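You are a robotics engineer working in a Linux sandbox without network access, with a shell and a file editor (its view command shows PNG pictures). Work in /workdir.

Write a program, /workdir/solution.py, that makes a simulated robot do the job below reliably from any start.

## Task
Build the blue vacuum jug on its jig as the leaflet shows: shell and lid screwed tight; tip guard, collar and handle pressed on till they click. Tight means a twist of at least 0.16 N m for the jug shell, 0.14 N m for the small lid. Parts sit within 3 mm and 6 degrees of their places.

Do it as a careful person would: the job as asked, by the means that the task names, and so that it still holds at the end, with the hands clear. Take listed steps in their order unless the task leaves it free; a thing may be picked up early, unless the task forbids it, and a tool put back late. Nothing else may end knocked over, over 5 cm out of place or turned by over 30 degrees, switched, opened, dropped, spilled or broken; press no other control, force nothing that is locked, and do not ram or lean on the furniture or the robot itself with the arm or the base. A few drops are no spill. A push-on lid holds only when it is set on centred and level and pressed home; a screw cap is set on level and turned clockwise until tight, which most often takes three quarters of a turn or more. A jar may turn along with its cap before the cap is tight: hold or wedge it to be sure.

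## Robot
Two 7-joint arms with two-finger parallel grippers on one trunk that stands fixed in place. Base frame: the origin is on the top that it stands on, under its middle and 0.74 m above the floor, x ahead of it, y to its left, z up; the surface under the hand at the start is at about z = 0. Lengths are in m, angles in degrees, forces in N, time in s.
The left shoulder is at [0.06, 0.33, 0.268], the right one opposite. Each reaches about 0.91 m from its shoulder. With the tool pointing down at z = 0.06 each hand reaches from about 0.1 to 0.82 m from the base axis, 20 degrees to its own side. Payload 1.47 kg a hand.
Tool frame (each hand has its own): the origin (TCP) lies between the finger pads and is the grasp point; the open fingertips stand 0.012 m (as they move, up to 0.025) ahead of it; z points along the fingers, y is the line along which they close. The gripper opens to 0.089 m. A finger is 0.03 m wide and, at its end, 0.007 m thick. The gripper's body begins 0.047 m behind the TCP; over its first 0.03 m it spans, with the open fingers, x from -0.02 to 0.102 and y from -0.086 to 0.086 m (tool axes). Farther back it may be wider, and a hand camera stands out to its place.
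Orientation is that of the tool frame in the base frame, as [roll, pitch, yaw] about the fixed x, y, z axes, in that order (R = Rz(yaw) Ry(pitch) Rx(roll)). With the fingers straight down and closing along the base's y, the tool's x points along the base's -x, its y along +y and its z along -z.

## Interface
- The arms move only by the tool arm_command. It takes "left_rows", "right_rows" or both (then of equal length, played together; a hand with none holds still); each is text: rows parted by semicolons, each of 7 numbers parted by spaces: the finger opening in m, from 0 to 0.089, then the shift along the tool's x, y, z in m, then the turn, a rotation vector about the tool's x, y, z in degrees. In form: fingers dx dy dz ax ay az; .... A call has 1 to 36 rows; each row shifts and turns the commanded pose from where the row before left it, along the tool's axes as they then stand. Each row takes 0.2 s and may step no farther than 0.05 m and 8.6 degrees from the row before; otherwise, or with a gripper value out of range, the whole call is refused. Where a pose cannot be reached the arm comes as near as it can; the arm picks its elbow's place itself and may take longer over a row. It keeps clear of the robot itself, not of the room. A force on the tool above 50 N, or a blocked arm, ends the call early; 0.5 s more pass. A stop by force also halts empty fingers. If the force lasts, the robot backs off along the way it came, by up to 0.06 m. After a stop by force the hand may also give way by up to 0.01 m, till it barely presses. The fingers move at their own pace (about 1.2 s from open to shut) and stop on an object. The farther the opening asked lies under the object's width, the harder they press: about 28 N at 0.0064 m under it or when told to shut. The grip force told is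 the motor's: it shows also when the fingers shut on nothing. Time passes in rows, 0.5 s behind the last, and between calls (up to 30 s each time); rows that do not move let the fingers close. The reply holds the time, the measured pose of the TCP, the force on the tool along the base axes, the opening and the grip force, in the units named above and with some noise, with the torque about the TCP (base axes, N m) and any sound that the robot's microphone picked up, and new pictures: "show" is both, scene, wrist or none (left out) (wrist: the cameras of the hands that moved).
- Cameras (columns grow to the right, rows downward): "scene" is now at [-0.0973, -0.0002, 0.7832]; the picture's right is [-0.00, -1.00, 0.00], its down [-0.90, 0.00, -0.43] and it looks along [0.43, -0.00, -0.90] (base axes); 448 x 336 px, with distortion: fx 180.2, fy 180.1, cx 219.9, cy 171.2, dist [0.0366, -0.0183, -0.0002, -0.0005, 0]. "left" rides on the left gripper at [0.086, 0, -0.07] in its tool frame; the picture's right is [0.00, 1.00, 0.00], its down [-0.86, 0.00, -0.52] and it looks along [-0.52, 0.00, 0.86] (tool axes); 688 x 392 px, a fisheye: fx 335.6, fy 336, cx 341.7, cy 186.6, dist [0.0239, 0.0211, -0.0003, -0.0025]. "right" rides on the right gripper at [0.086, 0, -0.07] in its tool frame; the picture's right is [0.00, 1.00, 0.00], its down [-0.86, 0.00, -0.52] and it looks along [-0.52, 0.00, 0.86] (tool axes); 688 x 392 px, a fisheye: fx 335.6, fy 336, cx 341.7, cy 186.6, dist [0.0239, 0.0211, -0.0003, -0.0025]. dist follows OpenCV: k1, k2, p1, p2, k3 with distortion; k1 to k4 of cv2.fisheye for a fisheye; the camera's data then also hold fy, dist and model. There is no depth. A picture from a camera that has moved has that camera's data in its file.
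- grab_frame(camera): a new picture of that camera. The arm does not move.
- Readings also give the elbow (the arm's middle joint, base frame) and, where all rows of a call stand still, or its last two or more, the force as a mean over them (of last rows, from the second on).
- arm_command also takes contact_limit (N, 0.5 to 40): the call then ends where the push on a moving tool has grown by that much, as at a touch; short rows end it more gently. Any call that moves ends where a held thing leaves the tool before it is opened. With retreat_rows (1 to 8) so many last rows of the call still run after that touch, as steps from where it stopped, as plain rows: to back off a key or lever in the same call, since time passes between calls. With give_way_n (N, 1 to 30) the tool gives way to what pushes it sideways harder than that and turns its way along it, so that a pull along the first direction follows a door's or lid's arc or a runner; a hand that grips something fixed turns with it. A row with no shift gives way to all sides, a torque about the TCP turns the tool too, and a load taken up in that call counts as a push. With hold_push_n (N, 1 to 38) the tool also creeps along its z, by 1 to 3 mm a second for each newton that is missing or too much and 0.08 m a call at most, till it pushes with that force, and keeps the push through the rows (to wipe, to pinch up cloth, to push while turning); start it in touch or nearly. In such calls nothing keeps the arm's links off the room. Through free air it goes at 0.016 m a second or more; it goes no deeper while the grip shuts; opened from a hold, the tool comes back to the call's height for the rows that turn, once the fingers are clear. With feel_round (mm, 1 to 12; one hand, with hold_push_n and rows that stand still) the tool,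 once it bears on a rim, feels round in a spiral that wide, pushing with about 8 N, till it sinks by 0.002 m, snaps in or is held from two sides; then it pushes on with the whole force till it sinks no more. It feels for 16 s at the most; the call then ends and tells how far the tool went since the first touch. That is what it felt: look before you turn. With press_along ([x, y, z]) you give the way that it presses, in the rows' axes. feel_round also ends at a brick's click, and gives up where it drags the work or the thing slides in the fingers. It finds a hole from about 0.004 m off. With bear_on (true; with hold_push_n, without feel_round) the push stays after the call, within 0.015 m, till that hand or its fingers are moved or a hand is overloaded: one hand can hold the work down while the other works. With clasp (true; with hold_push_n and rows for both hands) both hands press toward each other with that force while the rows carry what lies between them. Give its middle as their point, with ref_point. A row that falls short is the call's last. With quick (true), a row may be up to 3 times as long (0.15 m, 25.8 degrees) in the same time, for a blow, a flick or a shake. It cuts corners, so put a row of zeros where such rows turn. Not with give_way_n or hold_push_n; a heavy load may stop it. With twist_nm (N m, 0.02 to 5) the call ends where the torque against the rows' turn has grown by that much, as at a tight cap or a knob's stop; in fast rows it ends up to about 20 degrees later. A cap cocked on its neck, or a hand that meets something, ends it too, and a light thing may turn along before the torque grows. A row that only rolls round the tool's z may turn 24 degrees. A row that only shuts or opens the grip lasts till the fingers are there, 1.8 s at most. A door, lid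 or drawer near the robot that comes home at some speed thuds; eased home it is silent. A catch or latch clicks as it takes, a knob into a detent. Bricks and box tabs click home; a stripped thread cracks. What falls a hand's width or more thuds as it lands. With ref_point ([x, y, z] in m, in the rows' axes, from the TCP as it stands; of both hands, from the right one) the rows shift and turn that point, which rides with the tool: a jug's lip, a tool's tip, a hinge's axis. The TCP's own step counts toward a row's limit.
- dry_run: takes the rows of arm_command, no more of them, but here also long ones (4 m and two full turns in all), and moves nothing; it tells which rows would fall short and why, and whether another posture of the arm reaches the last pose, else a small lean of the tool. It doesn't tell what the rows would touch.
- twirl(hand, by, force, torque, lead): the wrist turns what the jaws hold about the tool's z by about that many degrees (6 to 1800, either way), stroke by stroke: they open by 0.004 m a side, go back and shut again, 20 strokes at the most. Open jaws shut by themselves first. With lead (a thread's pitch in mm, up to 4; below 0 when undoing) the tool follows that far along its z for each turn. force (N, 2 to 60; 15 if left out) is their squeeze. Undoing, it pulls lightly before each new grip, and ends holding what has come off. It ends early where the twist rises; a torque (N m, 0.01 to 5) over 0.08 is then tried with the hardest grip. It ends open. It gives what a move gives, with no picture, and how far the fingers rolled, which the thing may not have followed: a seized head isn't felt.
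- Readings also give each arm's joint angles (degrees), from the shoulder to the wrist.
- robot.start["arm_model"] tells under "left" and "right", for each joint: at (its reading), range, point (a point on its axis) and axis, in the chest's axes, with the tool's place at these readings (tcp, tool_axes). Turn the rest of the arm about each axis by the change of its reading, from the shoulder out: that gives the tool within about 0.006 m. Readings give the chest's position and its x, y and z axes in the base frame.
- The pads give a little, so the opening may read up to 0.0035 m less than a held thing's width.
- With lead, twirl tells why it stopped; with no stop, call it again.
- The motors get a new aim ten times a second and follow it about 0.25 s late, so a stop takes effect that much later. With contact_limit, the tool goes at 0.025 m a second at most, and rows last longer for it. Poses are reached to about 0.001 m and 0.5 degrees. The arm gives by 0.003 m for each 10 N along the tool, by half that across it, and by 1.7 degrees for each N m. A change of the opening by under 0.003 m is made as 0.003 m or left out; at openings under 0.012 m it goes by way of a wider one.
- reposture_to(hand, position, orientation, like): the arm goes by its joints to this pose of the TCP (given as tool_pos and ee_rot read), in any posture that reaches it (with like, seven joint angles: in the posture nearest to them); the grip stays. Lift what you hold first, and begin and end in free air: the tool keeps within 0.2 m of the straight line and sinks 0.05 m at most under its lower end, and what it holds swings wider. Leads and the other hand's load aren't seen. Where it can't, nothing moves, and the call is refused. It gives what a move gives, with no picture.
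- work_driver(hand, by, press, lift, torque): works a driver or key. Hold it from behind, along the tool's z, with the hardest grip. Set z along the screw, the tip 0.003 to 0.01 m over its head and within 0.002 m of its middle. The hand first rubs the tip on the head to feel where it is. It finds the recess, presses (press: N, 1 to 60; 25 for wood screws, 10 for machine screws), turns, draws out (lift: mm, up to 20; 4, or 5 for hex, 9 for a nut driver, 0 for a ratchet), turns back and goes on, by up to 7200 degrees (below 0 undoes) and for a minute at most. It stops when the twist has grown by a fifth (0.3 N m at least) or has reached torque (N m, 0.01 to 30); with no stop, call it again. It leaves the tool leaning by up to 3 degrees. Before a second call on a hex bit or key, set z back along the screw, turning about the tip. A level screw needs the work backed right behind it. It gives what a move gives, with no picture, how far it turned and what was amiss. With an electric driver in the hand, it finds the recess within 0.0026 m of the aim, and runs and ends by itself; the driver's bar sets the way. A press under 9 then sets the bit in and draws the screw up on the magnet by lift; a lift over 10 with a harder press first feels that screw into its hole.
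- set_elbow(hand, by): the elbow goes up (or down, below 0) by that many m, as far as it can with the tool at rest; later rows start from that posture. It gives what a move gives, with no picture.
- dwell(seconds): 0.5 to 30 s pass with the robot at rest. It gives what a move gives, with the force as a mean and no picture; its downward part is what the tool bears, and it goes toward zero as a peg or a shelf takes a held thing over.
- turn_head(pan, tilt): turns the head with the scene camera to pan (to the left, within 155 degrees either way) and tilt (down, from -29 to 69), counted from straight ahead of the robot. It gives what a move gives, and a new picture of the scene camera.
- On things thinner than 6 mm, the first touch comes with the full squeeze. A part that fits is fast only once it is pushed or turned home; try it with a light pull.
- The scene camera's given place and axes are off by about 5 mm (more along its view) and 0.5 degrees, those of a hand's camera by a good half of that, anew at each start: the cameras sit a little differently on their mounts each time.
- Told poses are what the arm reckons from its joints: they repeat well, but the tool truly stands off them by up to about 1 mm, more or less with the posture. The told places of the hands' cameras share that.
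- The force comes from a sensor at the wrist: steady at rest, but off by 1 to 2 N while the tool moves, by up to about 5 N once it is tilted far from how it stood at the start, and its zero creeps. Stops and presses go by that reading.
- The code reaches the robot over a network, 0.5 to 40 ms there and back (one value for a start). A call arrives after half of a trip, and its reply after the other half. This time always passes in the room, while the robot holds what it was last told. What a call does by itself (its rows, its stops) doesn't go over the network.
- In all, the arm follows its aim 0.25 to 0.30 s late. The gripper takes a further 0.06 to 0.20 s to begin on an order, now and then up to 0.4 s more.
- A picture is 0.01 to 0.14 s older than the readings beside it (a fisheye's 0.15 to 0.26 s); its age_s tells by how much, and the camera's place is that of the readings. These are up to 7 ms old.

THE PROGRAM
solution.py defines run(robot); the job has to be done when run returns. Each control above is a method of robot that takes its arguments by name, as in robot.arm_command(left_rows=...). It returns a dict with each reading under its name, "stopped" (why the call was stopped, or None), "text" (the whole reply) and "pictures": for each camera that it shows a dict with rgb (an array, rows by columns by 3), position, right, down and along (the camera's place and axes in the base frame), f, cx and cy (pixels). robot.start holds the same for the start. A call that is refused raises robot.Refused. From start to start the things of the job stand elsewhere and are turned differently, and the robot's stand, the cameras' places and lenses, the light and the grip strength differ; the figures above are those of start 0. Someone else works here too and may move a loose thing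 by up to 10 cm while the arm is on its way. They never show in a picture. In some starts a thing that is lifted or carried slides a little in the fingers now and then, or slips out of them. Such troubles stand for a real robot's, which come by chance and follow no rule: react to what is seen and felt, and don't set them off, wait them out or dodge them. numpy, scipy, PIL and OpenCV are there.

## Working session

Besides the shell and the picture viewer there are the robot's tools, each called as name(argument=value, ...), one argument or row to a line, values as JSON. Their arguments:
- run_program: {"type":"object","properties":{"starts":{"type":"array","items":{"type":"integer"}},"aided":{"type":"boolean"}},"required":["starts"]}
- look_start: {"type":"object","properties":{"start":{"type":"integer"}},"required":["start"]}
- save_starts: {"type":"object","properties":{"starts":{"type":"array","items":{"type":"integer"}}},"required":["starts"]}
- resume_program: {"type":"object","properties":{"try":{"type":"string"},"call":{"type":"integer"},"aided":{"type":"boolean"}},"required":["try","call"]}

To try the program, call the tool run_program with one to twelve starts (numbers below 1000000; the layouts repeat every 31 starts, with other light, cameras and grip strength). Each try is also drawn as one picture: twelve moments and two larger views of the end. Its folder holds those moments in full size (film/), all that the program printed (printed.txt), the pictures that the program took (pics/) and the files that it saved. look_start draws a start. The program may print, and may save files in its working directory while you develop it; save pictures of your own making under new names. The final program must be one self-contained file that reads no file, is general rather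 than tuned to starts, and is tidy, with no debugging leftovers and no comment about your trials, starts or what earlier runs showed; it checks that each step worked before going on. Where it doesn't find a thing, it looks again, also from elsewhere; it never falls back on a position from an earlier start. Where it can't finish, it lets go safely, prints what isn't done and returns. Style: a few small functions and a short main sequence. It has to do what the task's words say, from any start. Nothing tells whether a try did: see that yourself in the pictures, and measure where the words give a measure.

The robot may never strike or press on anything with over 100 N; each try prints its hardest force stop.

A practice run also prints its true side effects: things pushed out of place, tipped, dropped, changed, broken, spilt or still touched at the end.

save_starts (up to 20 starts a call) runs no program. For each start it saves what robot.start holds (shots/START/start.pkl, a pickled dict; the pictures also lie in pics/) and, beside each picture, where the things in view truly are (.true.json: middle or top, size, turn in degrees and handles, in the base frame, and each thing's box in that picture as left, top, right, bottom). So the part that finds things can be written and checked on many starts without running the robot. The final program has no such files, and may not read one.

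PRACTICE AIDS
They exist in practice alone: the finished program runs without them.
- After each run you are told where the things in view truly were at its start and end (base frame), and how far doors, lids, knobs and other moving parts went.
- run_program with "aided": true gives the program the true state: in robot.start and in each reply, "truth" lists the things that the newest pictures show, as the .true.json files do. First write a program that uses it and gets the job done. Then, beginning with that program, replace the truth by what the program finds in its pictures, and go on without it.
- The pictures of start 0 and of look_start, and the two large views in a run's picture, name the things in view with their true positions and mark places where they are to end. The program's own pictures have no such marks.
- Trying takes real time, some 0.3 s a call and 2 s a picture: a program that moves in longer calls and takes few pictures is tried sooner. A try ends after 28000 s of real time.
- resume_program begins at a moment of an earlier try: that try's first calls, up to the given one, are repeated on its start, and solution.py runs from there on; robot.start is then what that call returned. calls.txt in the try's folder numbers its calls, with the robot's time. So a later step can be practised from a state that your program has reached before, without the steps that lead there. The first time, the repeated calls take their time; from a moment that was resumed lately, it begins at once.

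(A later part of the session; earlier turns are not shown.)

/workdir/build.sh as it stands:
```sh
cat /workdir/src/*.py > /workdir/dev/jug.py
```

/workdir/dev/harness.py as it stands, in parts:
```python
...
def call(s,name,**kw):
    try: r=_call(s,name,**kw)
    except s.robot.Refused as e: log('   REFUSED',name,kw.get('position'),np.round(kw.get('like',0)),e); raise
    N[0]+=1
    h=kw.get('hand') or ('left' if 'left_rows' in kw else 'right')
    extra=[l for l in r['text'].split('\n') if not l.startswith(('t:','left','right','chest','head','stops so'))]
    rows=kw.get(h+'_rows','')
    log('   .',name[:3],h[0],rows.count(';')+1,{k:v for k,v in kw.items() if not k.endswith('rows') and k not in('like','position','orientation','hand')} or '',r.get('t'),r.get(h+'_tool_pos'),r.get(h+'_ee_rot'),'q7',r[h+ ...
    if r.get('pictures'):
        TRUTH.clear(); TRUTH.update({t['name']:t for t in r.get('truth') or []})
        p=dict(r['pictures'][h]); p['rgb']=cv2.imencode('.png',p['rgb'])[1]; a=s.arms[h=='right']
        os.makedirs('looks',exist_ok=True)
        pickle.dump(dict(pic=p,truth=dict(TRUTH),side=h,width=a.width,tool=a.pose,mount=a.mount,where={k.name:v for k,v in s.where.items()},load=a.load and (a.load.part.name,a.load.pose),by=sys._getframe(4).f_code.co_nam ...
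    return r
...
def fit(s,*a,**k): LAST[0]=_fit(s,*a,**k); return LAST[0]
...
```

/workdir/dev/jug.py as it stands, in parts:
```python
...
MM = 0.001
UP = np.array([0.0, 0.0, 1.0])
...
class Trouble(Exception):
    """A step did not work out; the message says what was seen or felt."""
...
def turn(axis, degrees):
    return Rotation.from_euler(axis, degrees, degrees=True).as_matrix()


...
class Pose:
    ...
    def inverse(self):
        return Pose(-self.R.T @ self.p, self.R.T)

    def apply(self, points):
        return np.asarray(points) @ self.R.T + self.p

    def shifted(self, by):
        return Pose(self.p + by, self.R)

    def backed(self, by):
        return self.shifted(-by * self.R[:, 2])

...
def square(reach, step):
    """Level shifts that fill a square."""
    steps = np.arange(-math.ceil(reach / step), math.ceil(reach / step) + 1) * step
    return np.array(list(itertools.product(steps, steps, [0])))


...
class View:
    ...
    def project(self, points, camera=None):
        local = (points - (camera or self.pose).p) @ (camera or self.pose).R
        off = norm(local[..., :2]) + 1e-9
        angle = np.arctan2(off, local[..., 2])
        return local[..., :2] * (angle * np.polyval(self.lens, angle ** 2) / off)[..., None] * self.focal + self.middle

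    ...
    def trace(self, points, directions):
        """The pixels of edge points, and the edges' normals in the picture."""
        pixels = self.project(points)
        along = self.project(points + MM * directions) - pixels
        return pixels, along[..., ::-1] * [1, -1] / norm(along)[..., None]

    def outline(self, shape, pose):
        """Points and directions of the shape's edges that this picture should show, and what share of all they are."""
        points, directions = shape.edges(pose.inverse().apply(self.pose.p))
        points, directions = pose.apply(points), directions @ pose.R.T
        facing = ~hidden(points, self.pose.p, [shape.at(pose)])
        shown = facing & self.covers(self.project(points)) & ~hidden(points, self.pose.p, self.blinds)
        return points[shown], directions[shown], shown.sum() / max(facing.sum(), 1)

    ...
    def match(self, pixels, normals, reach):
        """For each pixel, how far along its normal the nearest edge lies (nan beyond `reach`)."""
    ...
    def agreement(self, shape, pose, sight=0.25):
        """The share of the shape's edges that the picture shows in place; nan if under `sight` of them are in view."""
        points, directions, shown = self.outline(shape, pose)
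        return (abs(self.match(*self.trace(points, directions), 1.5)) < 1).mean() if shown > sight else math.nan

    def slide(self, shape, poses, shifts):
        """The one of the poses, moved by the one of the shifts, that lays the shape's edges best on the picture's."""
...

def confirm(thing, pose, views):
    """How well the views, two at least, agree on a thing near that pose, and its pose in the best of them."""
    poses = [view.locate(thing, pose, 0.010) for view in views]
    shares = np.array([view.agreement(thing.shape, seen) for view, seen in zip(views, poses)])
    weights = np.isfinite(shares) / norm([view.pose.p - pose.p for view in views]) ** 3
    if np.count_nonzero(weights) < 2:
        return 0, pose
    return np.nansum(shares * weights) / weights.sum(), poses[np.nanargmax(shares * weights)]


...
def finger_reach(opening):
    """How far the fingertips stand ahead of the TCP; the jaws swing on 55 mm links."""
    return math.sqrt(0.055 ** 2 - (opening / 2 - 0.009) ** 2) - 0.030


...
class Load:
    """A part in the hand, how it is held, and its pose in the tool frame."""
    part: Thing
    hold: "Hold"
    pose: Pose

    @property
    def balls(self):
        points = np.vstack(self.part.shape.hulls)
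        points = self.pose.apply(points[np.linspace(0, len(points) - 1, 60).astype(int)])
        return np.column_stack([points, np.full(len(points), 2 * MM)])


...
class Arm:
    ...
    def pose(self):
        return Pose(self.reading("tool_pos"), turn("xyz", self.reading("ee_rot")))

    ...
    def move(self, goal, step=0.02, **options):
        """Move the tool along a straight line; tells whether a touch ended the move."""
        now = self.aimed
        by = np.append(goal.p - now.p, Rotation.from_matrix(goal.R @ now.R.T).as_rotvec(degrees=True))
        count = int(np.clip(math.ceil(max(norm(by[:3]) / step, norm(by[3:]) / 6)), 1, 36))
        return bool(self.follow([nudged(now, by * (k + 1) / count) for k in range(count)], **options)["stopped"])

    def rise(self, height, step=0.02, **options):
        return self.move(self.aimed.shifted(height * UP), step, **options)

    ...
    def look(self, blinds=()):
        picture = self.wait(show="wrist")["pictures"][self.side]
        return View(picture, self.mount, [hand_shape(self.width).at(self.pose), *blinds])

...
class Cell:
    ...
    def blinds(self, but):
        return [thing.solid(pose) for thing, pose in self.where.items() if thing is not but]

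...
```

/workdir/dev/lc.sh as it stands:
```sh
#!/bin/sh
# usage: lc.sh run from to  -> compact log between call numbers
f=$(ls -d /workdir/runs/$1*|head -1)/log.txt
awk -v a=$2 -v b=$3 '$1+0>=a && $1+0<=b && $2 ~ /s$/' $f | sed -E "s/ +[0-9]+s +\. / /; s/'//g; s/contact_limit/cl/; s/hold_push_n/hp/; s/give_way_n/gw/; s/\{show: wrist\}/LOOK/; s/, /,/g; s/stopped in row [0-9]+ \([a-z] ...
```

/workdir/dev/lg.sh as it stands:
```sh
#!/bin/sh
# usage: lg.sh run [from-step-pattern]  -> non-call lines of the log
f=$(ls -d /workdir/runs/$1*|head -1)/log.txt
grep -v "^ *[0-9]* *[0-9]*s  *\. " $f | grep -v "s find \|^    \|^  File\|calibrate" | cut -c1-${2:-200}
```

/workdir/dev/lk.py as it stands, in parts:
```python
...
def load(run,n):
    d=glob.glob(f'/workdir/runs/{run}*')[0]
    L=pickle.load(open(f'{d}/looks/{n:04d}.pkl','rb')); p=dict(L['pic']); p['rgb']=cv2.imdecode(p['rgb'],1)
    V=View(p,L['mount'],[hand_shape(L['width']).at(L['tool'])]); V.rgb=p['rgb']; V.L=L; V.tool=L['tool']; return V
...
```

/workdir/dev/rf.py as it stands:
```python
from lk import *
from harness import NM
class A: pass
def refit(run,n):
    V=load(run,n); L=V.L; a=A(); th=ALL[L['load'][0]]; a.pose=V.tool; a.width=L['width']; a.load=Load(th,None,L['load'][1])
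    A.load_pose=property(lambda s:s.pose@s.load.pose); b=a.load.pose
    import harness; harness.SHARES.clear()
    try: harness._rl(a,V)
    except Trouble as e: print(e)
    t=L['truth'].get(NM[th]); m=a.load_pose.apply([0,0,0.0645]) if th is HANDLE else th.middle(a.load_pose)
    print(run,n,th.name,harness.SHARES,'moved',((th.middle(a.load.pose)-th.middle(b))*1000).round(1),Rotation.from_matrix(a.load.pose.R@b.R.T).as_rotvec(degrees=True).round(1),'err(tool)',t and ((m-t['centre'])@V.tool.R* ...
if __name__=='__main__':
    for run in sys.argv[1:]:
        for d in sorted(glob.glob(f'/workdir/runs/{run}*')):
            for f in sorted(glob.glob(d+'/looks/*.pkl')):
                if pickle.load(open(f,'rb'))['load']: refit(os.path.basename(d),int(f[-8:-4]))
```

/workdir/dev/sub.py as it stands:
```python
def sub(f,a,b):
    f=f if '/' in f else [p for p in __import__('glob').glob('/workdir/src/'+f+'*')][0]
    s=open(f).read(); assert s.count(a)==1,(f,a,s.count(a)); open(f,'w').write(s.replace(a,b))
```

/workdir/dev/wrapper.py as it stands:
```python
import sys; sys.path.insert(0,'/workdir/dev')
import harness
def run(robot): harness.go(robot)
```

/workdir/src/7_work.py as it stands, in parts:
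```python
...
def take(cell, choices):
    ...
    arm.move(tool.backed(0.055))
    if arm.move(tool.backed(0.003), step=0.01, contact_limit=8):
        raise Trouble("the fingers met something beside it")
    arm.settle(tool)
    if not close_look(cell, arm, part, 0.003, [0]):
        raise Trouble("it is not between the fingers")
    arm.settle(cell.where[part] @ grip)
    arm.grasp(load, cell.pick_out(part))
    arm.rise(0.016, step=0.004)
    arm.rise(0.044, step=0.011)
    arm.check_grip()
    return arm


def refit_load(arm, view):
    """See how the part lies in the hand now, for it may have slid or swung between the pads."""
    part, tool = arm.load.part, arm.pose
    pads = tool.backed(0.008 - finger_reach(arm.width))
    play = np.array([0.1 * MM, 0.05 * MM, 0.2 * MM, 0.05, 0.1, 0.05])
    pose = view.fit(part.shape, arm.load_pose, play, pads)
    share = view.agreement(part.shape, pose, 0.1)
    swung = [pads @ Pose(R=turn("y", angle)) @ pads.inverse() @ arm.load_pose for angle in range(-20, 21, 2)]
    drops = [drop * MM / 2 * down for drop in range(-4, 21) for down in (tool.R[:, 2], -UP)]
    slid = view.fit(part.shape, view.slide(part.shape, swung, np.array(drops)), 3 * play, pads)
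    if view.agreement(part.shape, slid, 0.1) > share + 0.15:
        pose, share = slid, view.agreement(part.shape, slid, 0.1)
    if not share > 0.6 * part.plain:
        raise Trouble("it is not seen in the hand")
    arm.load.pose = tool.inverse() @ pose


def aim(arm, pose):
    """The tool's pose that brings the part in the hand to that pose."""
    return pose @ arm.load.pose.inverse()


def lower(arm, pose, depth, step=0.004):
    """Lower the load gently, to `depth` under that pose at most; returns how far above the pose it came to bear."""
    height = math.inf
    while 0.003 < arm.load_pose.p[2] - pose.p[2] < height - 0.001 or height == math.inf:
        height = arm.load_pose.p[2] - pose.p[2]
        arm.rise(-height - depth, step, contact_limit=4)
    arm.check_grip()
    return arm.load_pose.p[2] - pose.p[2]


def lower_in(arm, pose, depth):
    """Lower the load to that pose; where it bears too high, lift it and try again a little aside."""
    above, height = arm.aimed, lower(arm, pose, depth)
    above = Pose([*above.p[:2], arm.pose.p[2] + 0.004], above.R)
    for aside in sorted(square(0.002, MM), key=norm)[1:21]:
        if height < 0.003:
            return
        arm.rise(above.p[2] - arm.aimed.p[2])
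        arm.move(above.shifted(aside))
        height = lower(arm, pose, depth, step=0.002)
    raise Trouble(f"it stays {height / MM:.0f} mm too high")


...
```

```bash
cd /workdir/dev && python - <<'E'
from sub import sub
sub('3','''def confirm(thing, pose, views):''','''class Sighting:
    """Stands in for a shape, with just the edges that one picture showed of it, and just where it showed them."""

    def __init__(self, view, shape, pose):
        points, directions, _ = view.outline(shape, pose)
        pixels, normals = view.trace(points, directions)
        across = np.cross(points - view.pose.p, directions) / 100
        share = view.match(pixels, normals, 3) / ((view.project(points + across) - pixels) * normals).sum(1)
        points = pose.inverse().apply(points + share[:, None] * across)
        self.seen = np.array([points, directions @ pose.R])[:, np.isfinite(share)]

    def edges(self, eye):
        return self.seen

    def at(self, pose):
        return lambda points: np.ones(len(points))


def confirm(thing, pose, views):''')
sub('4','''    pose: Pose

    @property
    def balls''','''    pose: Pose
    sighting: Sighting = None

    @property
    def balls''')
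s=open('/workdir/src/7_work.py').read()
a=s.index('def refit_load('); b=s.index('def aim(')
s=s[:a]+'''def refit_load(arm, view):
    """See whether the part has slid down or swung between the pads since it was taken, and how far."""
    edges, tool = arm.load.sighting, arm.pose
    pads = tool.backed(0.006 - finger_reach(arm.width))
    swung = [pads @ Pose(R=turn("y", angle)) @ pads.inverse() @ arm.load_pose for angle in range(-24, 25)]
    drops = np.array([drop * MM / 2 * down for drop in range(-4, 25) for down in (tool.R[:, 2], -UP)])
    slid = view.fit(edges, view.slide(edges, swung, drops), np.array([0.3 * MM, 0.1 * MM, MM, 0.1, 1, 0.1]), pads)
    shares = [view.agreement(edges, pose, 0.1) for pose in (arm.load_pose, slid)]
    if not max(shares) > 0.35:
        raise Trouble("it is not seen in the hand")
    if shares[1] > shares[0] + 0.12:
        arm.load.pose = tool.inverse() @ slid


'''+s[b:]
open('/workdir/src/7_work.py','w').write(s)
sub('7','''    arm.rise(0.016, step=0.004)
''','''    arm.load.sighting = Sighting(arm.look(cell.blinds(part)), part.shape, arm.load_pose)
    arm.rise(0.016, step=0.004)
''')
sub('7','''    above, height = arm.aimed, lower(arm, pose, depth)
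    above = Pose([*above.p[:2], arm.pose.p[2] + 0.004], above.R)
    for aside in sorted(square(0.002, MM), key=norm)[1:21]:
        if height < 0.003:
            return
        arm.rise(above.p[2] - arm.aimed.p[2])
        arm.move(above.shifted(aside))
        height = lower(arm, pose, depth, step=0.002)
    raise Trouble(f"it stays {height / MM:.0f} mm too high")
''','''    above, heights = arm.aimed, []
    for aside in sorted(square(0.002, MM), key=norm)[:21]:
        if heights:
            arm.rise(above.p[2] - arm.aimed.p[2])
            arm.move(above.shifted(aside))
        heights.append(lower(arm, pose, depth))
        if heights[-1] < max(0.0045, max(heights) - 0.005):
            return
    raise Trouble(f"it stays {min(heights) / MM:.0f} mm too high")
''')
sub('7','def lower(arm, pose, depth, step=0.004):','def lower(arm, pose, depth):')
sub('7','arm.rise(-height - depth, step, contact_limit=4)','arm.rise(-height - depth, step=0.003, contact_limit=4)')
sub('/workdir/dev/harness.py','load=a.load and (a.load.part.name,a.load.pose),','load=a.load and (a.load.part.name,a.load.pose,a.load.sighting),')
sub('/workdir/dev/rf.py',"a.load=Load(th,None,L['load'][1])","a.load=Load(th,None,*L['load'][1:])")
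sub('/workdir/dev/rf.py',"if pickle.load(open(f,'rb'))['load']:","if (pickle.load(open(f,'rb'))['load'] or [0])[-1]:")
E
cd ..; sh build.sh; cp dev/wrapper.py solution.py
```

```text
(no output)
```

run_program(
  starts=[107,108,109,110],
  aided=true,
)

```text
start 107: the program ran to its end; ended at 274 s after 121 calls; force stops 0; side effects: none; picture: runs/052_start107/film.png
truly, at the start (base frame, m): small base cap middle [0.325, 0.287, 0.01], turned -95.0 degrees; rubber cushion middle [0.165, 0.473, 0.006], turned 32.0 degrees; glass liner middle [0.414, 0.488, 0.068], turned -117.0 degrees; neck gasket middle [0.291, 0.561, 0.006], turned 89.0 degrees; trim ring middle [0.347, -0.375, 0.002], turned 138.0 degrees; short strainer middle [0.168, 0.203, 0.021], turned -24.0 degrees; tip guard middle [0.442, 0.233, 0.006], turned -170.0 degrees; jug shell middle [0.418, 0.104, 0.043], turned 28.0 degrees; spout collar middle [0.303, -0.059, 0.018], turned -126.0 degrees; jug handle middle [0.415, -0.151, 0.064], turned 90.0 degrees; small lid middle [0.12, -0.205, 0.016], turned 28.0 degrees; leaflet middle [0.584, 0.11, 0.133], turned -90.0 degrees
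truly, at the end (base frame, m): small base cap middle [0.325, 0.287, 0.01], turned -95.0 degrees; rubber cushion middle [0.161, -0.06, 0.006], turned -88.0 degrees; glass liner middle [0.414, 0.488, 0.068], turned -117.0 degrees; neck gasket middle [0.291, 0.561, 0.006], turned 89.0 degrees; trim ring middle [0.347, -0.375, 0.002], turned 138.0 degrees; short strainer middle [0.168, 0.203, 0.021], turned -24.0 degrees; jug shell middle [0.48, -0.302, 0.068], turned 129.0 degrees; spout collar middle [0.303, -0.059, 0.018], turned -126.0 degrees; jug handle middle [0.416, -0.15, 0.065], turned 90.0 degrees; small lid middle [0.417, -0.241, 0.016], turned 37.0 degrees; leaflet middle [0.584, 0.11, 0.133], turned -90.0 degrees
moving the cushion to a free place
moving the shell to a free place
moving the lid to a free place
base cap: the right arm was stopped on its way: stopped (right hand): the held thing left the tool; the commanded pose is now the measured one
giving up: the right hand did not get there (it fell short)
not done: base cap, tip guard, cushion, liner, gasket, shell, trim ring, collar, handle, strainer, lid

start 108: the program ran to its end; ended at 663 s after 251 calls; force stops 0; side effects: none; picture: runs/052_start108/film.png
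truly, at the start (base frame, m): small base cap middle [0.219, 0.322, 0.01], turned -1.0 degrees; rubber cushion middle [0.29, 0.221, 0.006], turned -66.0 degrees; glass liner middle [0.04, 0.176, 0.068], turned -148.0 degrees; neck gasket middle [0.485, 0.433, 0.006], turned -70.0 degrees; trim ring middle [0.426, -0.266, 0.002], turned -31.0 degrees; short strainer middle [0.142, -0.136, 0.021], turned -102.0 degrees; tip guard middle [0.102, 0.099, 0.006], turned -83.0 degrees; jug shell middle [0.362, 0.12, 0.043], turned 150.0 degrees; spout collar middle [0.299, -0.071, 0.018], turned 76.0 degrees; jug handle middle [0.365, -0.201, 0.064], turned 90.0 degrees; small lid middle [0.397, -0.371, 0.016], turned -5.0 degrees; leaflet middle [0.534, 0.06, 0.133], turned -90.0 degrees
truly, at the end (base frame, m): small base cap middle [0.358, -0.001, 0.01], turned -123.0 degrees; rubber cushion middle [0.358, 0.0, 0.016], turned -102.0 degrees; glass liner middle [0.04, 0.176, 0.068], turned -148.0 degrees; neck gasket middle [0.485, 0.433, 0.006], turned -70.0 degrees; trim ring middle [0.426, -0.266, 0.002], turned -31.0 degrees; short strainer middle [0.142, -0.136, 0.021], turned -102.0 degrees; tip guard middle [0.358, -0.001, 0.016], turned -90.0 degrees; jug shell middle [0.258, -0.479, 0.068], turned -24.0 degrees; spout collar middle [0.299, -0.071, 0.018], turned 76.0 degrees; jug handle middle [0.365, -0.201, 0.064], turned 90.0 degrees; small lid middle [0.397, -0.371, 0.016], turned -5.0 degrees
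moving the shell to a free place
moving the base cap to a free place
tip guard: no arm gets to it
cushion: the right hand did not get there (it fell short)
cushion: the fingers met something beside it
cushion: the fingers met something beside it
cushion: the fingers met something beside it
giving up: the cushion does not go on
not done: cushion, liner, gasket, shell, trim ring, collar, handle, strainer, lid

start 109: the program ran to its end; ended at 372 s after 182 calls; force stops 1, the hardest at 50 N; side effects: none; picture: runs/052_start109/film.png
truly, at the start (base frame, m): small base cap middle [0.123, 0.197, 0.01], turned -125.0 degrees; rubber cushion middle [0.544, 0.259, 0.006], turned 118.0 degrees; glass liner middle [0.45, 0.437, 0.068], turned -162.0 degrees; neck gasket middle [0.22, 0.474, 0.006], turned 101.0 degrees; trim ring middle [0.334, -0.128, 0.002], turned 5.0 degrees; short strainer middle [0.1, -0.029, 0.021], turned 119.0 degrees; tip guard middle [0.325, 0.311, 0.006], turned -3.0 degrees; jug shell middle [0.412, 0.122, 0.042], turned -31.0 degrees; spout collar middle [0.245, -0.308, 0.018], turned -81.0 degrees; jug handle middle [0.415, -0.251, 0.064], turned 90.0 degrees; small lid middle [0.453, -0.368, 0.016], turned 89.0 degrees; leaflet middle [0.561, -0.024, 0.133], turned -91.0 degrees
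truly, at the end (base frame, m): small base cap middle [0.28, 0.01, 0.022], turned -150.0 degrees; rubber cushion middle [0.544, 0.259, 0.006], turned 118.0 degrees; glass liner middle [0.45, 0.437, 0.068], turned -162.0 degrees; neck gasket middle [0.22, 0.474, 0.006], turned 101.0 degrees; trim ring middle [0.334, -0.128, 0.002], turned 5.0 degrees; short strainer middle [0.1, -0.029, 0.021], turned 119.0 degrees; tip guard middle [0.28, 0.01, 0.028], turned -70.0 degrees; jug shell middle [0.201, -0.498, 0.068], turned -81.0 degrees; spout collar middle [0.245, -0.308, 0.018], turned -81.0 degrees; jug handle middle [0.415, -0.251, 0.064], turned 90.0 degrees; small lid middle [0.453, -0.368, 0.016], turned 89.0 degrees
moving the shell to a free place
moving the base cap to a free place
tip guard: the left hand did not get there (stopped in row 7 (left hand): the force on the tool passed its limit at 50 N (the readings are from after the stop); the commanded pose is now the measured one)
giving up: not found: tip guard
not done: tip guard, cushion, liner, gasket, shell, trim ring, collar, handle, strainer, lid

start 110: the program ran to its end; ended at 409 s after 206 calls; force stops 1, the hardest at 50 N; side effects: none; picture: runs/052_start110/film.png
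truly, at the start (base frame, m): small base cap middle [0.066, 0.193, 0.01], turned 128.0 degrees; rubber cushion middle [0.195, 0.381, 0.006], turned 57.0 degrees; glass liner middle [0.355, 0.657, 0.068], turned 49.0 degrees; neck gasket middle [0.539, 0.454, 0.006], turned 103.0 degrees; trim ring middle [0.381, 0.04, 0.002], turned -54.0 degrees; short strainer middle [0.421, 0.175, 0.021], turned 97.0 degrees; tip guard middle [0.311, 0.319, 0.006], turned 145.0 degrees; jug shell middle [0.458, 0.315, 0.042], turned 7.0 degrees; spout collar middle [0.491, -0.188, 0.018], turned -26.0 degrees; jug handle middle [0.415, -0.101, 0.064], turned 90.0 degrees; small lid middle [0.322, -0.119, 0.016], turned 10.0 degrees; leaflet middle [0.584, 0.16, 0.133], turned -90.0 degrees
truly, at the end (base frame, m): small base cap middle [0.28, 0.161, 0.022], turned 150.0 degrees; rubber cushion middle [0.241, 0.52, 0.006], turned 57.0 degrees; glass liner middle [0.355, 0.657, 0.068], turned 49.0 degrees; neck gasket middle [0.539, 0.454, 0.006], turned 103.0 degrees; trim ring middle [0.381, 0.04, 0.002], turned -54.0 degrees; short strainer middle [0.421, 0.175, 0.021], turned 97.0 degrees; tip guard middle [0.28, 0.161, 0.028], turned 106.0 degrees; jug shell middle [0.299, -0.4, 0.068], turned -112.0 degrees; spout collar middle [0.491, -0.188, 0.018], turned -26.0 degrees; jug handle middle [0.415, -0.101, 0.064], turned 90.0 degrees; small lid middle [0.322, -0.119, 0.016], turned 10.0 degrees; leaflet middle [0.584, 0.16, 0.133], turned -90.0 degrees
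moving the cushion to a free place
moving the shell to a free place
moving the base cap to a free place
tip guard: the left hand did not get there (stopped in row 2 (left hand): the force on the tool passed its limit at 50 N (the readings are from after the stop); the commanded pose is now the measured one)
giving up: not found: tip guard
not done: tip guard, cushion, liner, gasket, shell, trim ring, collar, handle, strainer, lid
```

```bash
cd /workdir; sh dev/lg.sh 052_start107 190 | tail -32; sh dev/lc.sh 052_start107 104 125 200
```

```text
 61  194s === STEP base cap
 61  200s take cushion left lean 35 [-67.  -5.   0. 150.   8.  69.   8.]
 64  205s close_look cushion True [0.87] [164.5 472.3  -0. ] t0.0 y0.0 | err [-0.5 -0.7 -0.1] truth t0 y32.0
 68  209s close_look cushion True [0.83] [164.4 472.3   0. ] t0.0 y0.0 | err [-0.6 -0.7 -0.1] truth t0 y32.0
 73  215s PRINT moving the cushion to a free place
 76  223s refit cushion [0.59, 0.72] moved [-0.1  0.1 -0. ] [ 0.  -0.3  0. ] | err [-0.2  0.8 -0.4] truth t0 y-88.0
 79  229s lower -0.0
 83  233s restage cushion True [160. -60.  -0.] t0.0 y-120.0
 83  237s take shell left lean 70 [ 10.  -8.   0. 150.  39.  38.  72.]
 86  244s close_look shell True [0.75] [420.8  37.4  48.1] t93.6 y-87.4 | err [-0.3  1.4  0.8] truth t94 y28.0
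 90  250s close_look shell True [0.75] [420.6  37.6  48.1] t93.6 y-87.4 | err [-0.5  1.6  0.9] truth t94 y28.0
 95  257s PRINT moving the shell to a free place
 99  271s refit shell [0.45, 0.64] moved [0.1 0.2 0.1] [ 0.  -0.2 -0. ] | err [-0.3  1.8  1.2] truth t0 y129.0
102  278s lower 1.7
107  283s restage shell True [ 480. -300.    0.] t0.0 y-60.0
107  287s take lid right lean 35 [ 66. -11.   0. 155.  -2.  72.  -2.]
110  294s close_look lid True [0.68] [ 126.9 -200.6    0. ] t0.0 y28.5 | err [ 6.9  4.4 -0.3] truth t0 y28.0
114  299s close_look lid True [0.48] [ 126.6 -201.5    0. ] t0.0 y28.5 | err [ 6.6  3.5 -0.3] truth t0 y28.0
119  306s PRINT moving the lid to a free place
120  309s restage TROUBLE the right arm was stopped on its way: stopped (right hand): the held thing left the tool; the commanded pose is now the measured one [0.48]
120  309s PRINT base cap: the right arm was stopped on its way: stopped (right hand): the held thing left the tool; the commanded pose is now the measured one
121  310s PRINT giving up: the right hand did not get there (it fell short)
121  310s PRINT not done: base cap, tip guard, cushion, liner, gasket, shell, trim ring, collar, handle, strainer, lid
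121  310s END
104 arm l 4 245.7 [0.4696,-0.2812,0.1512] [179.8,-70.1,-59.8] q3.9 F [0.1,-0.2,0.1] M [0.02,0.02,0.0] w 0.0595 0.1 
105 arm l 3 246.8 [0.4483,-0.2447,0.1669] [179.9,-70.1,-59.8] q3.5 F [0.3,-0.1,0.1] M [0.02,0.03,-0.02] w 0.0595 0.0 
106 rep l 1 248.0 [0.447,-0.2451,0.2869] [179.8,-70.0,-59.8] q6.9 F [-0.2,0.2,0.0] M [-0.02,0.0,0.02] w 0.0595 0.1 
107 rep l 1 251.1 [0.3293,0.3597,0.3598] [180.0,-0.1,0.0] q-6.2 F [-0.2,-0.5,0.0] M [0.07,-0.02,0.0] w 0.0595 0.0 
107 283s restage shell True [ 480. -300. 0.] t0.0 y-60.0
107 287s take lid right lean 35 [ 66. -11. 0. 155. -2. 72. -2.]
108 arm r 2 256.1 [0.3294,-0.36,0.3601] [180.0,-0.1,-0.1] q-6.0 F [0.0,0.2,0.1] M [-0.03,0.01,0.0] w 0.072 0.1 
109 rep r 1 258.2 [0.1409,-0.1671,0.0922] [179.6,34.9,68.7] q-1.8 F [0.0,0.3,0.1] M [-0.08,-0.01,0.03] w 0.072 0.0 
110 arm r 1 LOOK 258.9 [0.141,-0.167,0.0921] [-179.9,35.2,69.0] q-2.2 F [0.0,0.2,0.2] M [-0.07,-0.01,0.04] w 0.072 0.1 
110 294s close_look lid True [0.68] [ 126.9 -200.6 0. ] t0.0 y28.5 | err [ 6.9 4.4 -0.3] truth t0 y28.0
111 arm r 1 260.4 [0.1397,-0.1681,0.0882] [-180.0,35.2,68.5] q-1.9 F [0.2,0.1,0.1] M [-0.07,0.02,0.03] w 0.072 0.1 
112 arm r 6 {cl: 8} 263.0 [0.1286,-0.196,0.0453] [-180.0,35.2,68.5] q-1.8 F [0.2,0.2,0.1] M [-0.07,0.01,0.02] w 0.072 0.1 
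113 arm r 1 263.8 [0.1278,-0.1982,0.0423] [-180.0,35.2,68.5] q-1.8 F [0.1,0.2,0.1] M [-0.07,0.0,0.04] w 0.072 0.0 
114 arm r 1 LOOK 264.5 [0.1279,-0.1978,0.0424] [-180.0,35.2,68.5] q-1.8 F [0.2,0.2,0.2] M [-0.08,0.02,0.03] w 0.072 0.1 
114 299s close_look lid True [0.48] [ 126.6 -201.5 0. ] t0.0 y28.5 | err [ 6.6 3.5 -0.3] truth t0 y28.0
115 arm r 1 265.4 [0.1278,-0.1989,0.0424] [-180.0,35.2,68.5] q-1.8 F [0.0,0.3,0.1] M [-0.09,-0.01,0.04] w 0.072 0.0 
116 arm r 2 267.2 [0.1279,-0.1988,0.0425] [-179.9,35.2,68.5] q-1.9 F [0.0,0.2,0.5] M [-0.07,0.01,0.04] w 0.0588 21.7 
117 arm r 1 LOOK 268.0 [0.1279,-0.1988,0.0425] [-179.9,35.2,68.5] q-1.9 F [0.0,0.2,0.3] M [-0.09,0.0,0.04] w 0.0588 22.0 
118 arm r 4 269.4 [0.1275,-0.1983,0.0588] [-179.9,35.1,68.5] q-2.0 F [0.1,0.1,-0.2] M [-0.05,0.01,0.03] w 0.0588 21.5 
119 arm r 4 270.7 [0.1278,-0.1984,0.1032] [-179.9,35.1,68.5] q-2.7 F [0.3,0.2,-0.4] M [-0.09,0.03,0.01] w 0.0588 21.5 
119 306s PRINT moving the lid to a free place
120 rep r 1 273.0 [0.4367,-0.3038,0.2062] [179.7,35.1,-0.6] q2.9 F [1.1,-3.6,0.6] M [0.18,-0.02,-0.16] w 0.052 0.1 [heard: thud,stopped (right hand): the held thing left the tool
120 309s restage TROUBLE the right arm was stopped on its way: stopped (right hand): the held thing left the tool
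120 309s PRINT base cap: the right arm was stopped on its way: stopped (right hand): the held thing left the tool
121 arm r 3 274.1 [0.4351,-0.2917,0.2053] [-180.0,35.1,1.2] q2.9 F [0.2,0.4,0.3] M [-0.11,-0.06,0.08] w 0.052 0.0 
121 310s PRINT giving up: the right hand did not get there (it fell short)
121 310s PRINT not done: base cap,tip guard,cushion,liner,gasket,shell,trim ring,collar,handle,strainer,lid
121 310s END
```

```bash
cd /workdir && sh dev/lg.sh 052_start108 170 | sed -n 8,48p; grep -n "REFUSED" runs/052*/log.txt | cut -c1-330
```

```text
 73  276s lower -1.6
 77  281s restage shell True [ 260. -480.    0.] t0.0 y150.0
 77  286s take base cap left lean 35 [-18. -12.   0. 158.  13.  68.  13.]
 80  291s close_look base cap True [0.85] [218.5 322.    0. ] t0.0 y0.0 | err [-0.5 -0.   0.1] truth t0 y-1.0
 84  296s close_look base cap True [0.76] [218.8 321.9   0. ] t0.0 y0.0 | err [-0.2 -0.1  0.1] truth t0 y-1.0
 89  304s PRINT moving the base cap to a free place
 91  309s refit base cap [0.57, 0.91] moved [-0.6 -0.2  0.2] [ 0.   0.1 -0. ] | err [-0.6 -1.   0.6] truth t0 y-1.0
 94  314s lower 0.1
 98  318s restage base cap True [260. 500.   0.] t0.0 y0.0
 98  319s take base cap left lean 0 [-40. -28.   0. 169.   0.  39.  -0.]
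101  323s close_look base cap True [0.85] [260.4 500.    0. ] t0.0 y0.0 | err [-1.6  0.   0.1] truth t0 y-1.0
105  327s close_look base cap True [0.86] [260.7 500.1   0. ] t0.0 y0.0 | err [-1.3  0.1  0.1] truth t0 y-1.0
113  342s refit base cap [0.64, 0.77] moved [-0.2  0.  -0.3] [-0.   0.3 -0. ] | err [-1.   0.1  0.5] truth t0 y-61.0
113  342s line_up [0.82] [229.3  60.3  12. ] t0.0 y-60.0 shift [-0.1  0.3  0. ]
115  345s lower 0.6
121  357s inspect base cap [0.7] [-0.7  0.2 -0.2] t0.2 y0.0 | err [-0.9  1.  -0.2] truth t0 y-92.0
122  359s === STEP tip guard
122  395s restage liner False [ 43.8 156.3  26.5] t75.2 y124.1
122  397s take tip guard left lean 0 [ 30. -59.  60. 169.  55.  65.   0.]
123  417s    REFUSED reposture_to [0.09989941816515224, 0.09815906744916511, 0.08896794137744626] [ 30. -59.  60. 169.  55.  65.   0.] it found no way there; nothing move
124  417s    REFUSED reposture_to [0.09989941816515219, 0.09815906744916515, 0.0889679413774461] [ 30. -59.  60. 169.  55.  65. -20.] it found no way there; nothing moved
125  418s    REFUSED reposture_to [0.09989941816515216, 0.09815906744916514, 0.08896794137744629] [ 30. -59.  60. 169.  55.  65.  20.] it found no way there; nothing move
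126  419s    REFUSED reposture_to [0.09989941816515209, 0.09815906744916514, 0.08896794137744618] [ 30. -59.  60. 169.  55.  65. -40.] it found no way there; nothing move
127  420s    REFUSED reposture_to [0.09989941816515222, 0.09815906744916518, 0.08896794137744621] [ 30. -59.  60. 169.  55.  65.  40.] it found no way there; nothing move
127  420s PRINT tip guard: no arm gets to it
135  473s restage liner False [ 43.8 156.3  26.5] t75.2 y124.1
135  475s take tip guard left lean 0 [ 29. -59.  60. 169.  55.  65.  -0.]
136  493s    REFUSED reposture_to [0.10113129092196213, 0.09935143975333262, 0.08896973280750384] [ 29. -59.  60. 169.  55.  65.  -0.] it found no way there; nothing move
137  493s    REFUSED reposture_to [0.10113129092196205, 0.0993514397533325, 0.08896973280750392] [ 29. -59.  60. 169.  55.  65. -20.] it found no way there; nothing moved
138  494s    REFUSED reposture_to [0.10113129092196216, 0.09935143975333253, 0.08896973280750389] [ 29. -59.  60. 169.  55.  65.  20.] it found no way there; nothing move
141  498s close_look tip guard True [0.88] [102.1  99.7  -0. ] t0.0 y0.0 | err [ 0.1  0.7 -0.4] truth t0 y-83.0
146  503s close_look tip guard True [0.75] [102.  100.5   0. ] t0.0 y0.0 | err [-0.   1.5 -0.4] truth t0 y-83.0
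154  515s refit tip guard [0.6, 0.58] moved [0. 0. 0.] [0. 0. 0.] | err [-0.7  1.2  0.3] truth t0 y-53.0
154  515s line_up [0.67] [229.3  60.8  22.5] t0.0 y30.0 shift [-0.1  0.8  0. ]
156  519s lower 0.5
165  543s inspect tip guard [0.84] [-0.2  0.1 -0.4] t0.6 y0.0 | err [-0.9  0.8 -0.4] truth t0 y-59.0
166  545s === STEP cushion
166  581s restage liner False [ 43.8 156.3  26.5] t75.2 y124.1
166  583s take cushion right lean 0 [ 43.  37.  30.  94. -22.  54.   1.]
169  607s close_look cushion True [0.95] [289.5 221.3  -0. ] t0.0 y0.0 | err [-0.5  0.3 -0.1] truth t0 y-66.0
173  612s close_look cushion True [0.8] [289.4 221.2   0. ] t0.0 y0.0 | err [-0.6  0.2 -0.1] truth t0 y-66.0
runs/052_start108/log.txt:171:123  417s    REFUSED reposture_to [0.09989941816515224, 0.09815906744916511, 0.08896794137744626] [ 30. -59.  60. 169.  55.  65.   0.] it found no way there; nothing moved
runs/052_start108/log.txt:173:124  417s    REFUSED reposture_to [0.09989941816515219, 0.09815906744916515, 0.0889679413774461] [ 30. -59.  60. 169.  55.  65. -20.] it found no way there; nothing moved
runs/052_start108/log.txt:175:125  418s    REFUSED reposture_to [0.09989941816515216, 0.09815906744916514, 0.08896794137744629] [ 30. -59.  60. 169.  55.  65.  20.] it found no way there; nothing moved
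runs/052_start108/log.txt:177:126  419s    REFUSED reposture_to [0.09989941816515209, 0.09815906744916514, 0.08896794137744618] [ 30. -59.  60. 169.  55.  65. -40.] it found no way there; nothing moved
runs/052_start108/log.txt:179:127  420s    REFUSED reposture_to [0.09989941816515222, 0.09815906744916518, 0.08896794137744621] [ 30. -59.  60. 169.  55.  65.  40.] it found no way there; nothing moved
runs/052_start108/log.txt:194:136  493s    REFUSED reposture_to [0.10113129092196213, 0.09935143975333262, 0.08896973280750384] [ 29. -59.  60. 169.  55.  65.  -0.] it found no way there; nothing moved
runs/052_start108/log.txt:196:137  493s    REFUSED reposture_to [0.10113129092196205, 0.0993514397533325, 0.08896973280750392] [ 29. -59.  60. 169.  55.  65. -20.] it found no way there; nothing moved
runs/052_start108/log.txt:198:138  494s    REFUSED reposture_to [0.10113129092196216, 0.09935143975333253, 0.08896973280750389] [ 29. -59.  60. 169.  55.  65.  20.] it found no way there; nothing moved
```

```bash
cd /workdir && sh dev/lg.sh 052_start109 170 | tail -14 | head -9; sh dev/lc.sh 052_start109 136 146 180;  sh dev/lg.sh 052_start110 170 | tail -14|head -9; grep -B9 -A2 "passed its limit" runs/052_start110/log.txt | head -11| cut -c1-210
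```

```text
107  262s line_up [0.87] [280.1   8.8  12. ] t0.0 y30.1 shift [-0.2 -0.   0. ]
110  266s lower -0.6
116  281s inspect base cap [0.76] [-0.2  0.7 -0.3] t0.1 y0.0 | err [-0.5 -0.7 -0.3] truth t0 y-153.0
117  283s === STEP tip guard
117  287s take tip guard left lean 0 [  4. -27.   0. 168.   0.  39.   4.]
120  294s close_look tip guard True [0.9] [326.2 310.6  -0. ] t0.0 y0.0 | err [ 1.2 -0.4 -0.4] truth t0 y-3.0
124  298s close_look tip guard True [0.75] [325.5 310.5  -0. ] t0.0 y0.0 | err [ 0.5 -0.5 -0.4] truth t0 y-3.0
132  309s refit tip guard [0.48, 0.52] moved [0. 0. 0.] [0. 0. 0.] | err [0.2 0.1 0.3] truth t0 y-63.0
132  309s line_up [0.73] [279.8  10.2  22.5] t0.0 y-59.9 shift [-0.5  1.3  0. ]
136 arm l 8 {hp: 18,gw: 1} 272.2 [0.2806,0.0087,0.0476] [-179.8,-0.4,-59.7] q-3.7 F [-0.6,1.7,17.8] M [0.05,0.08,-0.01] w 0.0149 15.7 
137 arm l 8 {hp: 1,gw: 1} 274.3 [0.2797,0.0102,0.0477] [-179.8,-0.1,-59.9] q-3.9 F [0.4,-0.5,2.9] M [0.02,0.04,0.0] w 0.0149 15.6 
138 arm l 8 {hp: 1,gw: 1} 276.4 [0.2801,0.0092,0.0479] [-179.8,-0.1,-59.9] q-3.8 F [0.2,0.2,0.6] M [0.01,0.03,0.0] w 0.0149 15.6 
139 arm l 2 277.8 [0.2801,0.0091,0.0478] [-179.8,-0.1,-59.9] q-3.8 F [0.4,-0.2,0.4] M [0.04,0.05,0.0] w 0.024 0.1 
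140 arm l 5 279.3 [0.2794,0.0098,0.0738] [-179.8,-0.2,-59.9] q-4.0 F [0.3,-0.1,0.0] M [0.02,0.03,-0.01] w 0.024 0.1 
141 arm l 2 280.8 [0.2794,0.0098,0.0738] [-179.8,-0.2,-59.9] q-4.0 F [0.5,0.0,0.0] M [0.01,0.05,-0.01] w 0.0 21.9 
142 arm l 1 281.5 [0.2794,0.011,0.0717] [-179.8,-0.1,-59.9] q-4.1 F [0.4,0.2,0.3] M [-0.01,0.06,0.0] w 0.0 22.3 
143 arm l 1 282.2 [0.2793,0.0097,0.0717] [-179.8,-0.1,-59.9] q-4.0 F [0.3,0.1,0.2] M [0.0,0.04,0.0] w 0.0 22.1 
144 arm l 4 {cl: 4} 283.8 [0.2795,0.01,0.0591] [-179.8,-0.1,-59.9] q-3.9 F [0.4,0.0,0.6] M [0.04,0.06,0.0] w 0.0 21.8 ["TOUCH
145 arm l 8 {hp: 12,gw: 1} 286.0 [0.2801,0.0089,0.0588] [-179.7,-0.7,-59.9] q-3.8 F [0.5,0.8,11.2] M [0.04,0.03,0.0] w 0.0 22.5 
146 arm l 8 {hp: 19,gw: 1} 288.2 [0.2799,0.009,0.0586] [-179.7,-1.0,-59.9] q-3.8 F [-0.9,1.9,21.7] M [0.09,0.12,0.0] w 0.0 21.6 
130  300s line_up [0.82] [279.6 159.9  12. ] t0.0 y59.9 shift [-0.6  0.1  0. ]
132  303s lower 0.7
138  317s inspect base cap [0.76] [ 0.4  0.1 -0.3] t0.2 y0.0 | err [-0.4  0.3 -0.2] truth t0 y148.0
139  318s === STEP tip guard
139  320s take tip guard left lean 0 [  3. -31.   0. 171.  -0.  41.   3.]
142  326s close_look tip guard True [0.96] [311.1 318.3  -0. ] t0.0 y0.0 | err [ 0.1 -0.7 -0.4] truth t0 y145.0
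146  330s close_look tip guard True [0.78] [310.5 317.9  -0. ] t0.0 y0.0 | err [-0.5 -1.1 -0.4] truth t0 y145.0
154  342s refit tip guard [0.73, 0.75] moved [0. 0. 0.] [0. 0. 0.] | err [-0.3  0.7 -0.3] truth t0 y114.0
154  342s line_up [0.75] [279.3 160.3  22.5] t0.0 y-30.1 shift [-0.9  0.5  0. ]
162  366s    . arm l 2  311.0 [0.2777, 0.1619, 0.0489] [180.0, -0.1, -30.1] q7 6.9 F [0.3, -0.5, -0.5] M [0.08, 0.04, -0.01] w 0.0236 0.0 
163  367s    . arm l 5  312.5 [0.2775, 0.1618, 0.0738] [180.0, -0.1, -30.1] q7 6.9 F [0.3, -0.2, -0.6] M [0.04, 0.03, -0.01] w 0.024 0.1 
164  368s    . arm l 2  313.9 [0.2775, 0.1618, 0.0737] [180.0, -0.1, -30.1] q7 6.9 F [0.1, -0.3, -0.6] M [0.05, 0.01, -0.01] w 0.0 22.3 
165  368s    . arm l 1  314.6 [0.278, 0.1608, 0.0711] [180.0, -0.1, -30.1] q7 7.0 F [0.5, -0.6, -0.3] M [0.1, 0.06, -0.01] w 0.0 22.8 
166  369s    . arm l 1  315.5 [0.2797, 0.1608, 0.0723] [180.0, -0.1, -30.1] q7 6.8 F [0.1, -0.3, -0.6] M [0.06, 0.02, 0.0] w 0.0 23.0 
167  370s    . arm l 4 {'contact_limit': 4} 317.1 [0.2796, 0.1605, 0.0586] [180.0, -0.1, -30.1] q7 6.8 F [0.6, -0.4, 0.6] M [0.08, 0.07, -0.01] w 0.0 21.6 ["stopped in row 4 (left hand): the force on the tool c
168  374s    . arm l 8 {'hold_push_n': 12, 'give_way_n': 1} 319.2 [0.28, 0.16, 0.0583] [-179.8, -0.4, -30.1] q7 7.3 F [0.5, 0.2, 12.4] M [0.1, 0.09, -0.01] w 0.0 22.1 
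169  377s    . arm l 8 {'hold_push_n': 19, 'give_way_n': 1} 321.3 [0.2799, 0.16, 0.0582] [180.0, -0.5, -30.1] q7 7.0 F [0.0, 0.9, 21.2] M [0.13, 0.12, -0.01] w 0.0 22.5 
170  381s    . arm l 8 {'hold_push_n': 26, 'give_way_n': 1} 323.5 [0.2797, 0.1604, 0.0572] [180.0, -0.6, -30.1] q7 7.0 F [1.3, 0.2, 24.3] M [0.12, 0.08, 0.0] w 0.0 21.7 ['heard: snap']
171  382s    . arm l 8 {'hold_push_n': 12, 'give_way_n': 1} 324.4 [0.2798, 0.1608, 0.0574] [180.0, -0.4, -30.1] q7 6.9 F [0.0, 0.0, 2.0] M [0.14, 0.08, -0.01] w 0.0 22.7 ['stopped in row 2 (left hand): the forc
171  382s PRINT tip guard: the left hand did not get there (stopped in row 2 (left hand): the force on the tool passed its limit at 50 N (the readings are from after the stop); the commanded pose is now the mea
```

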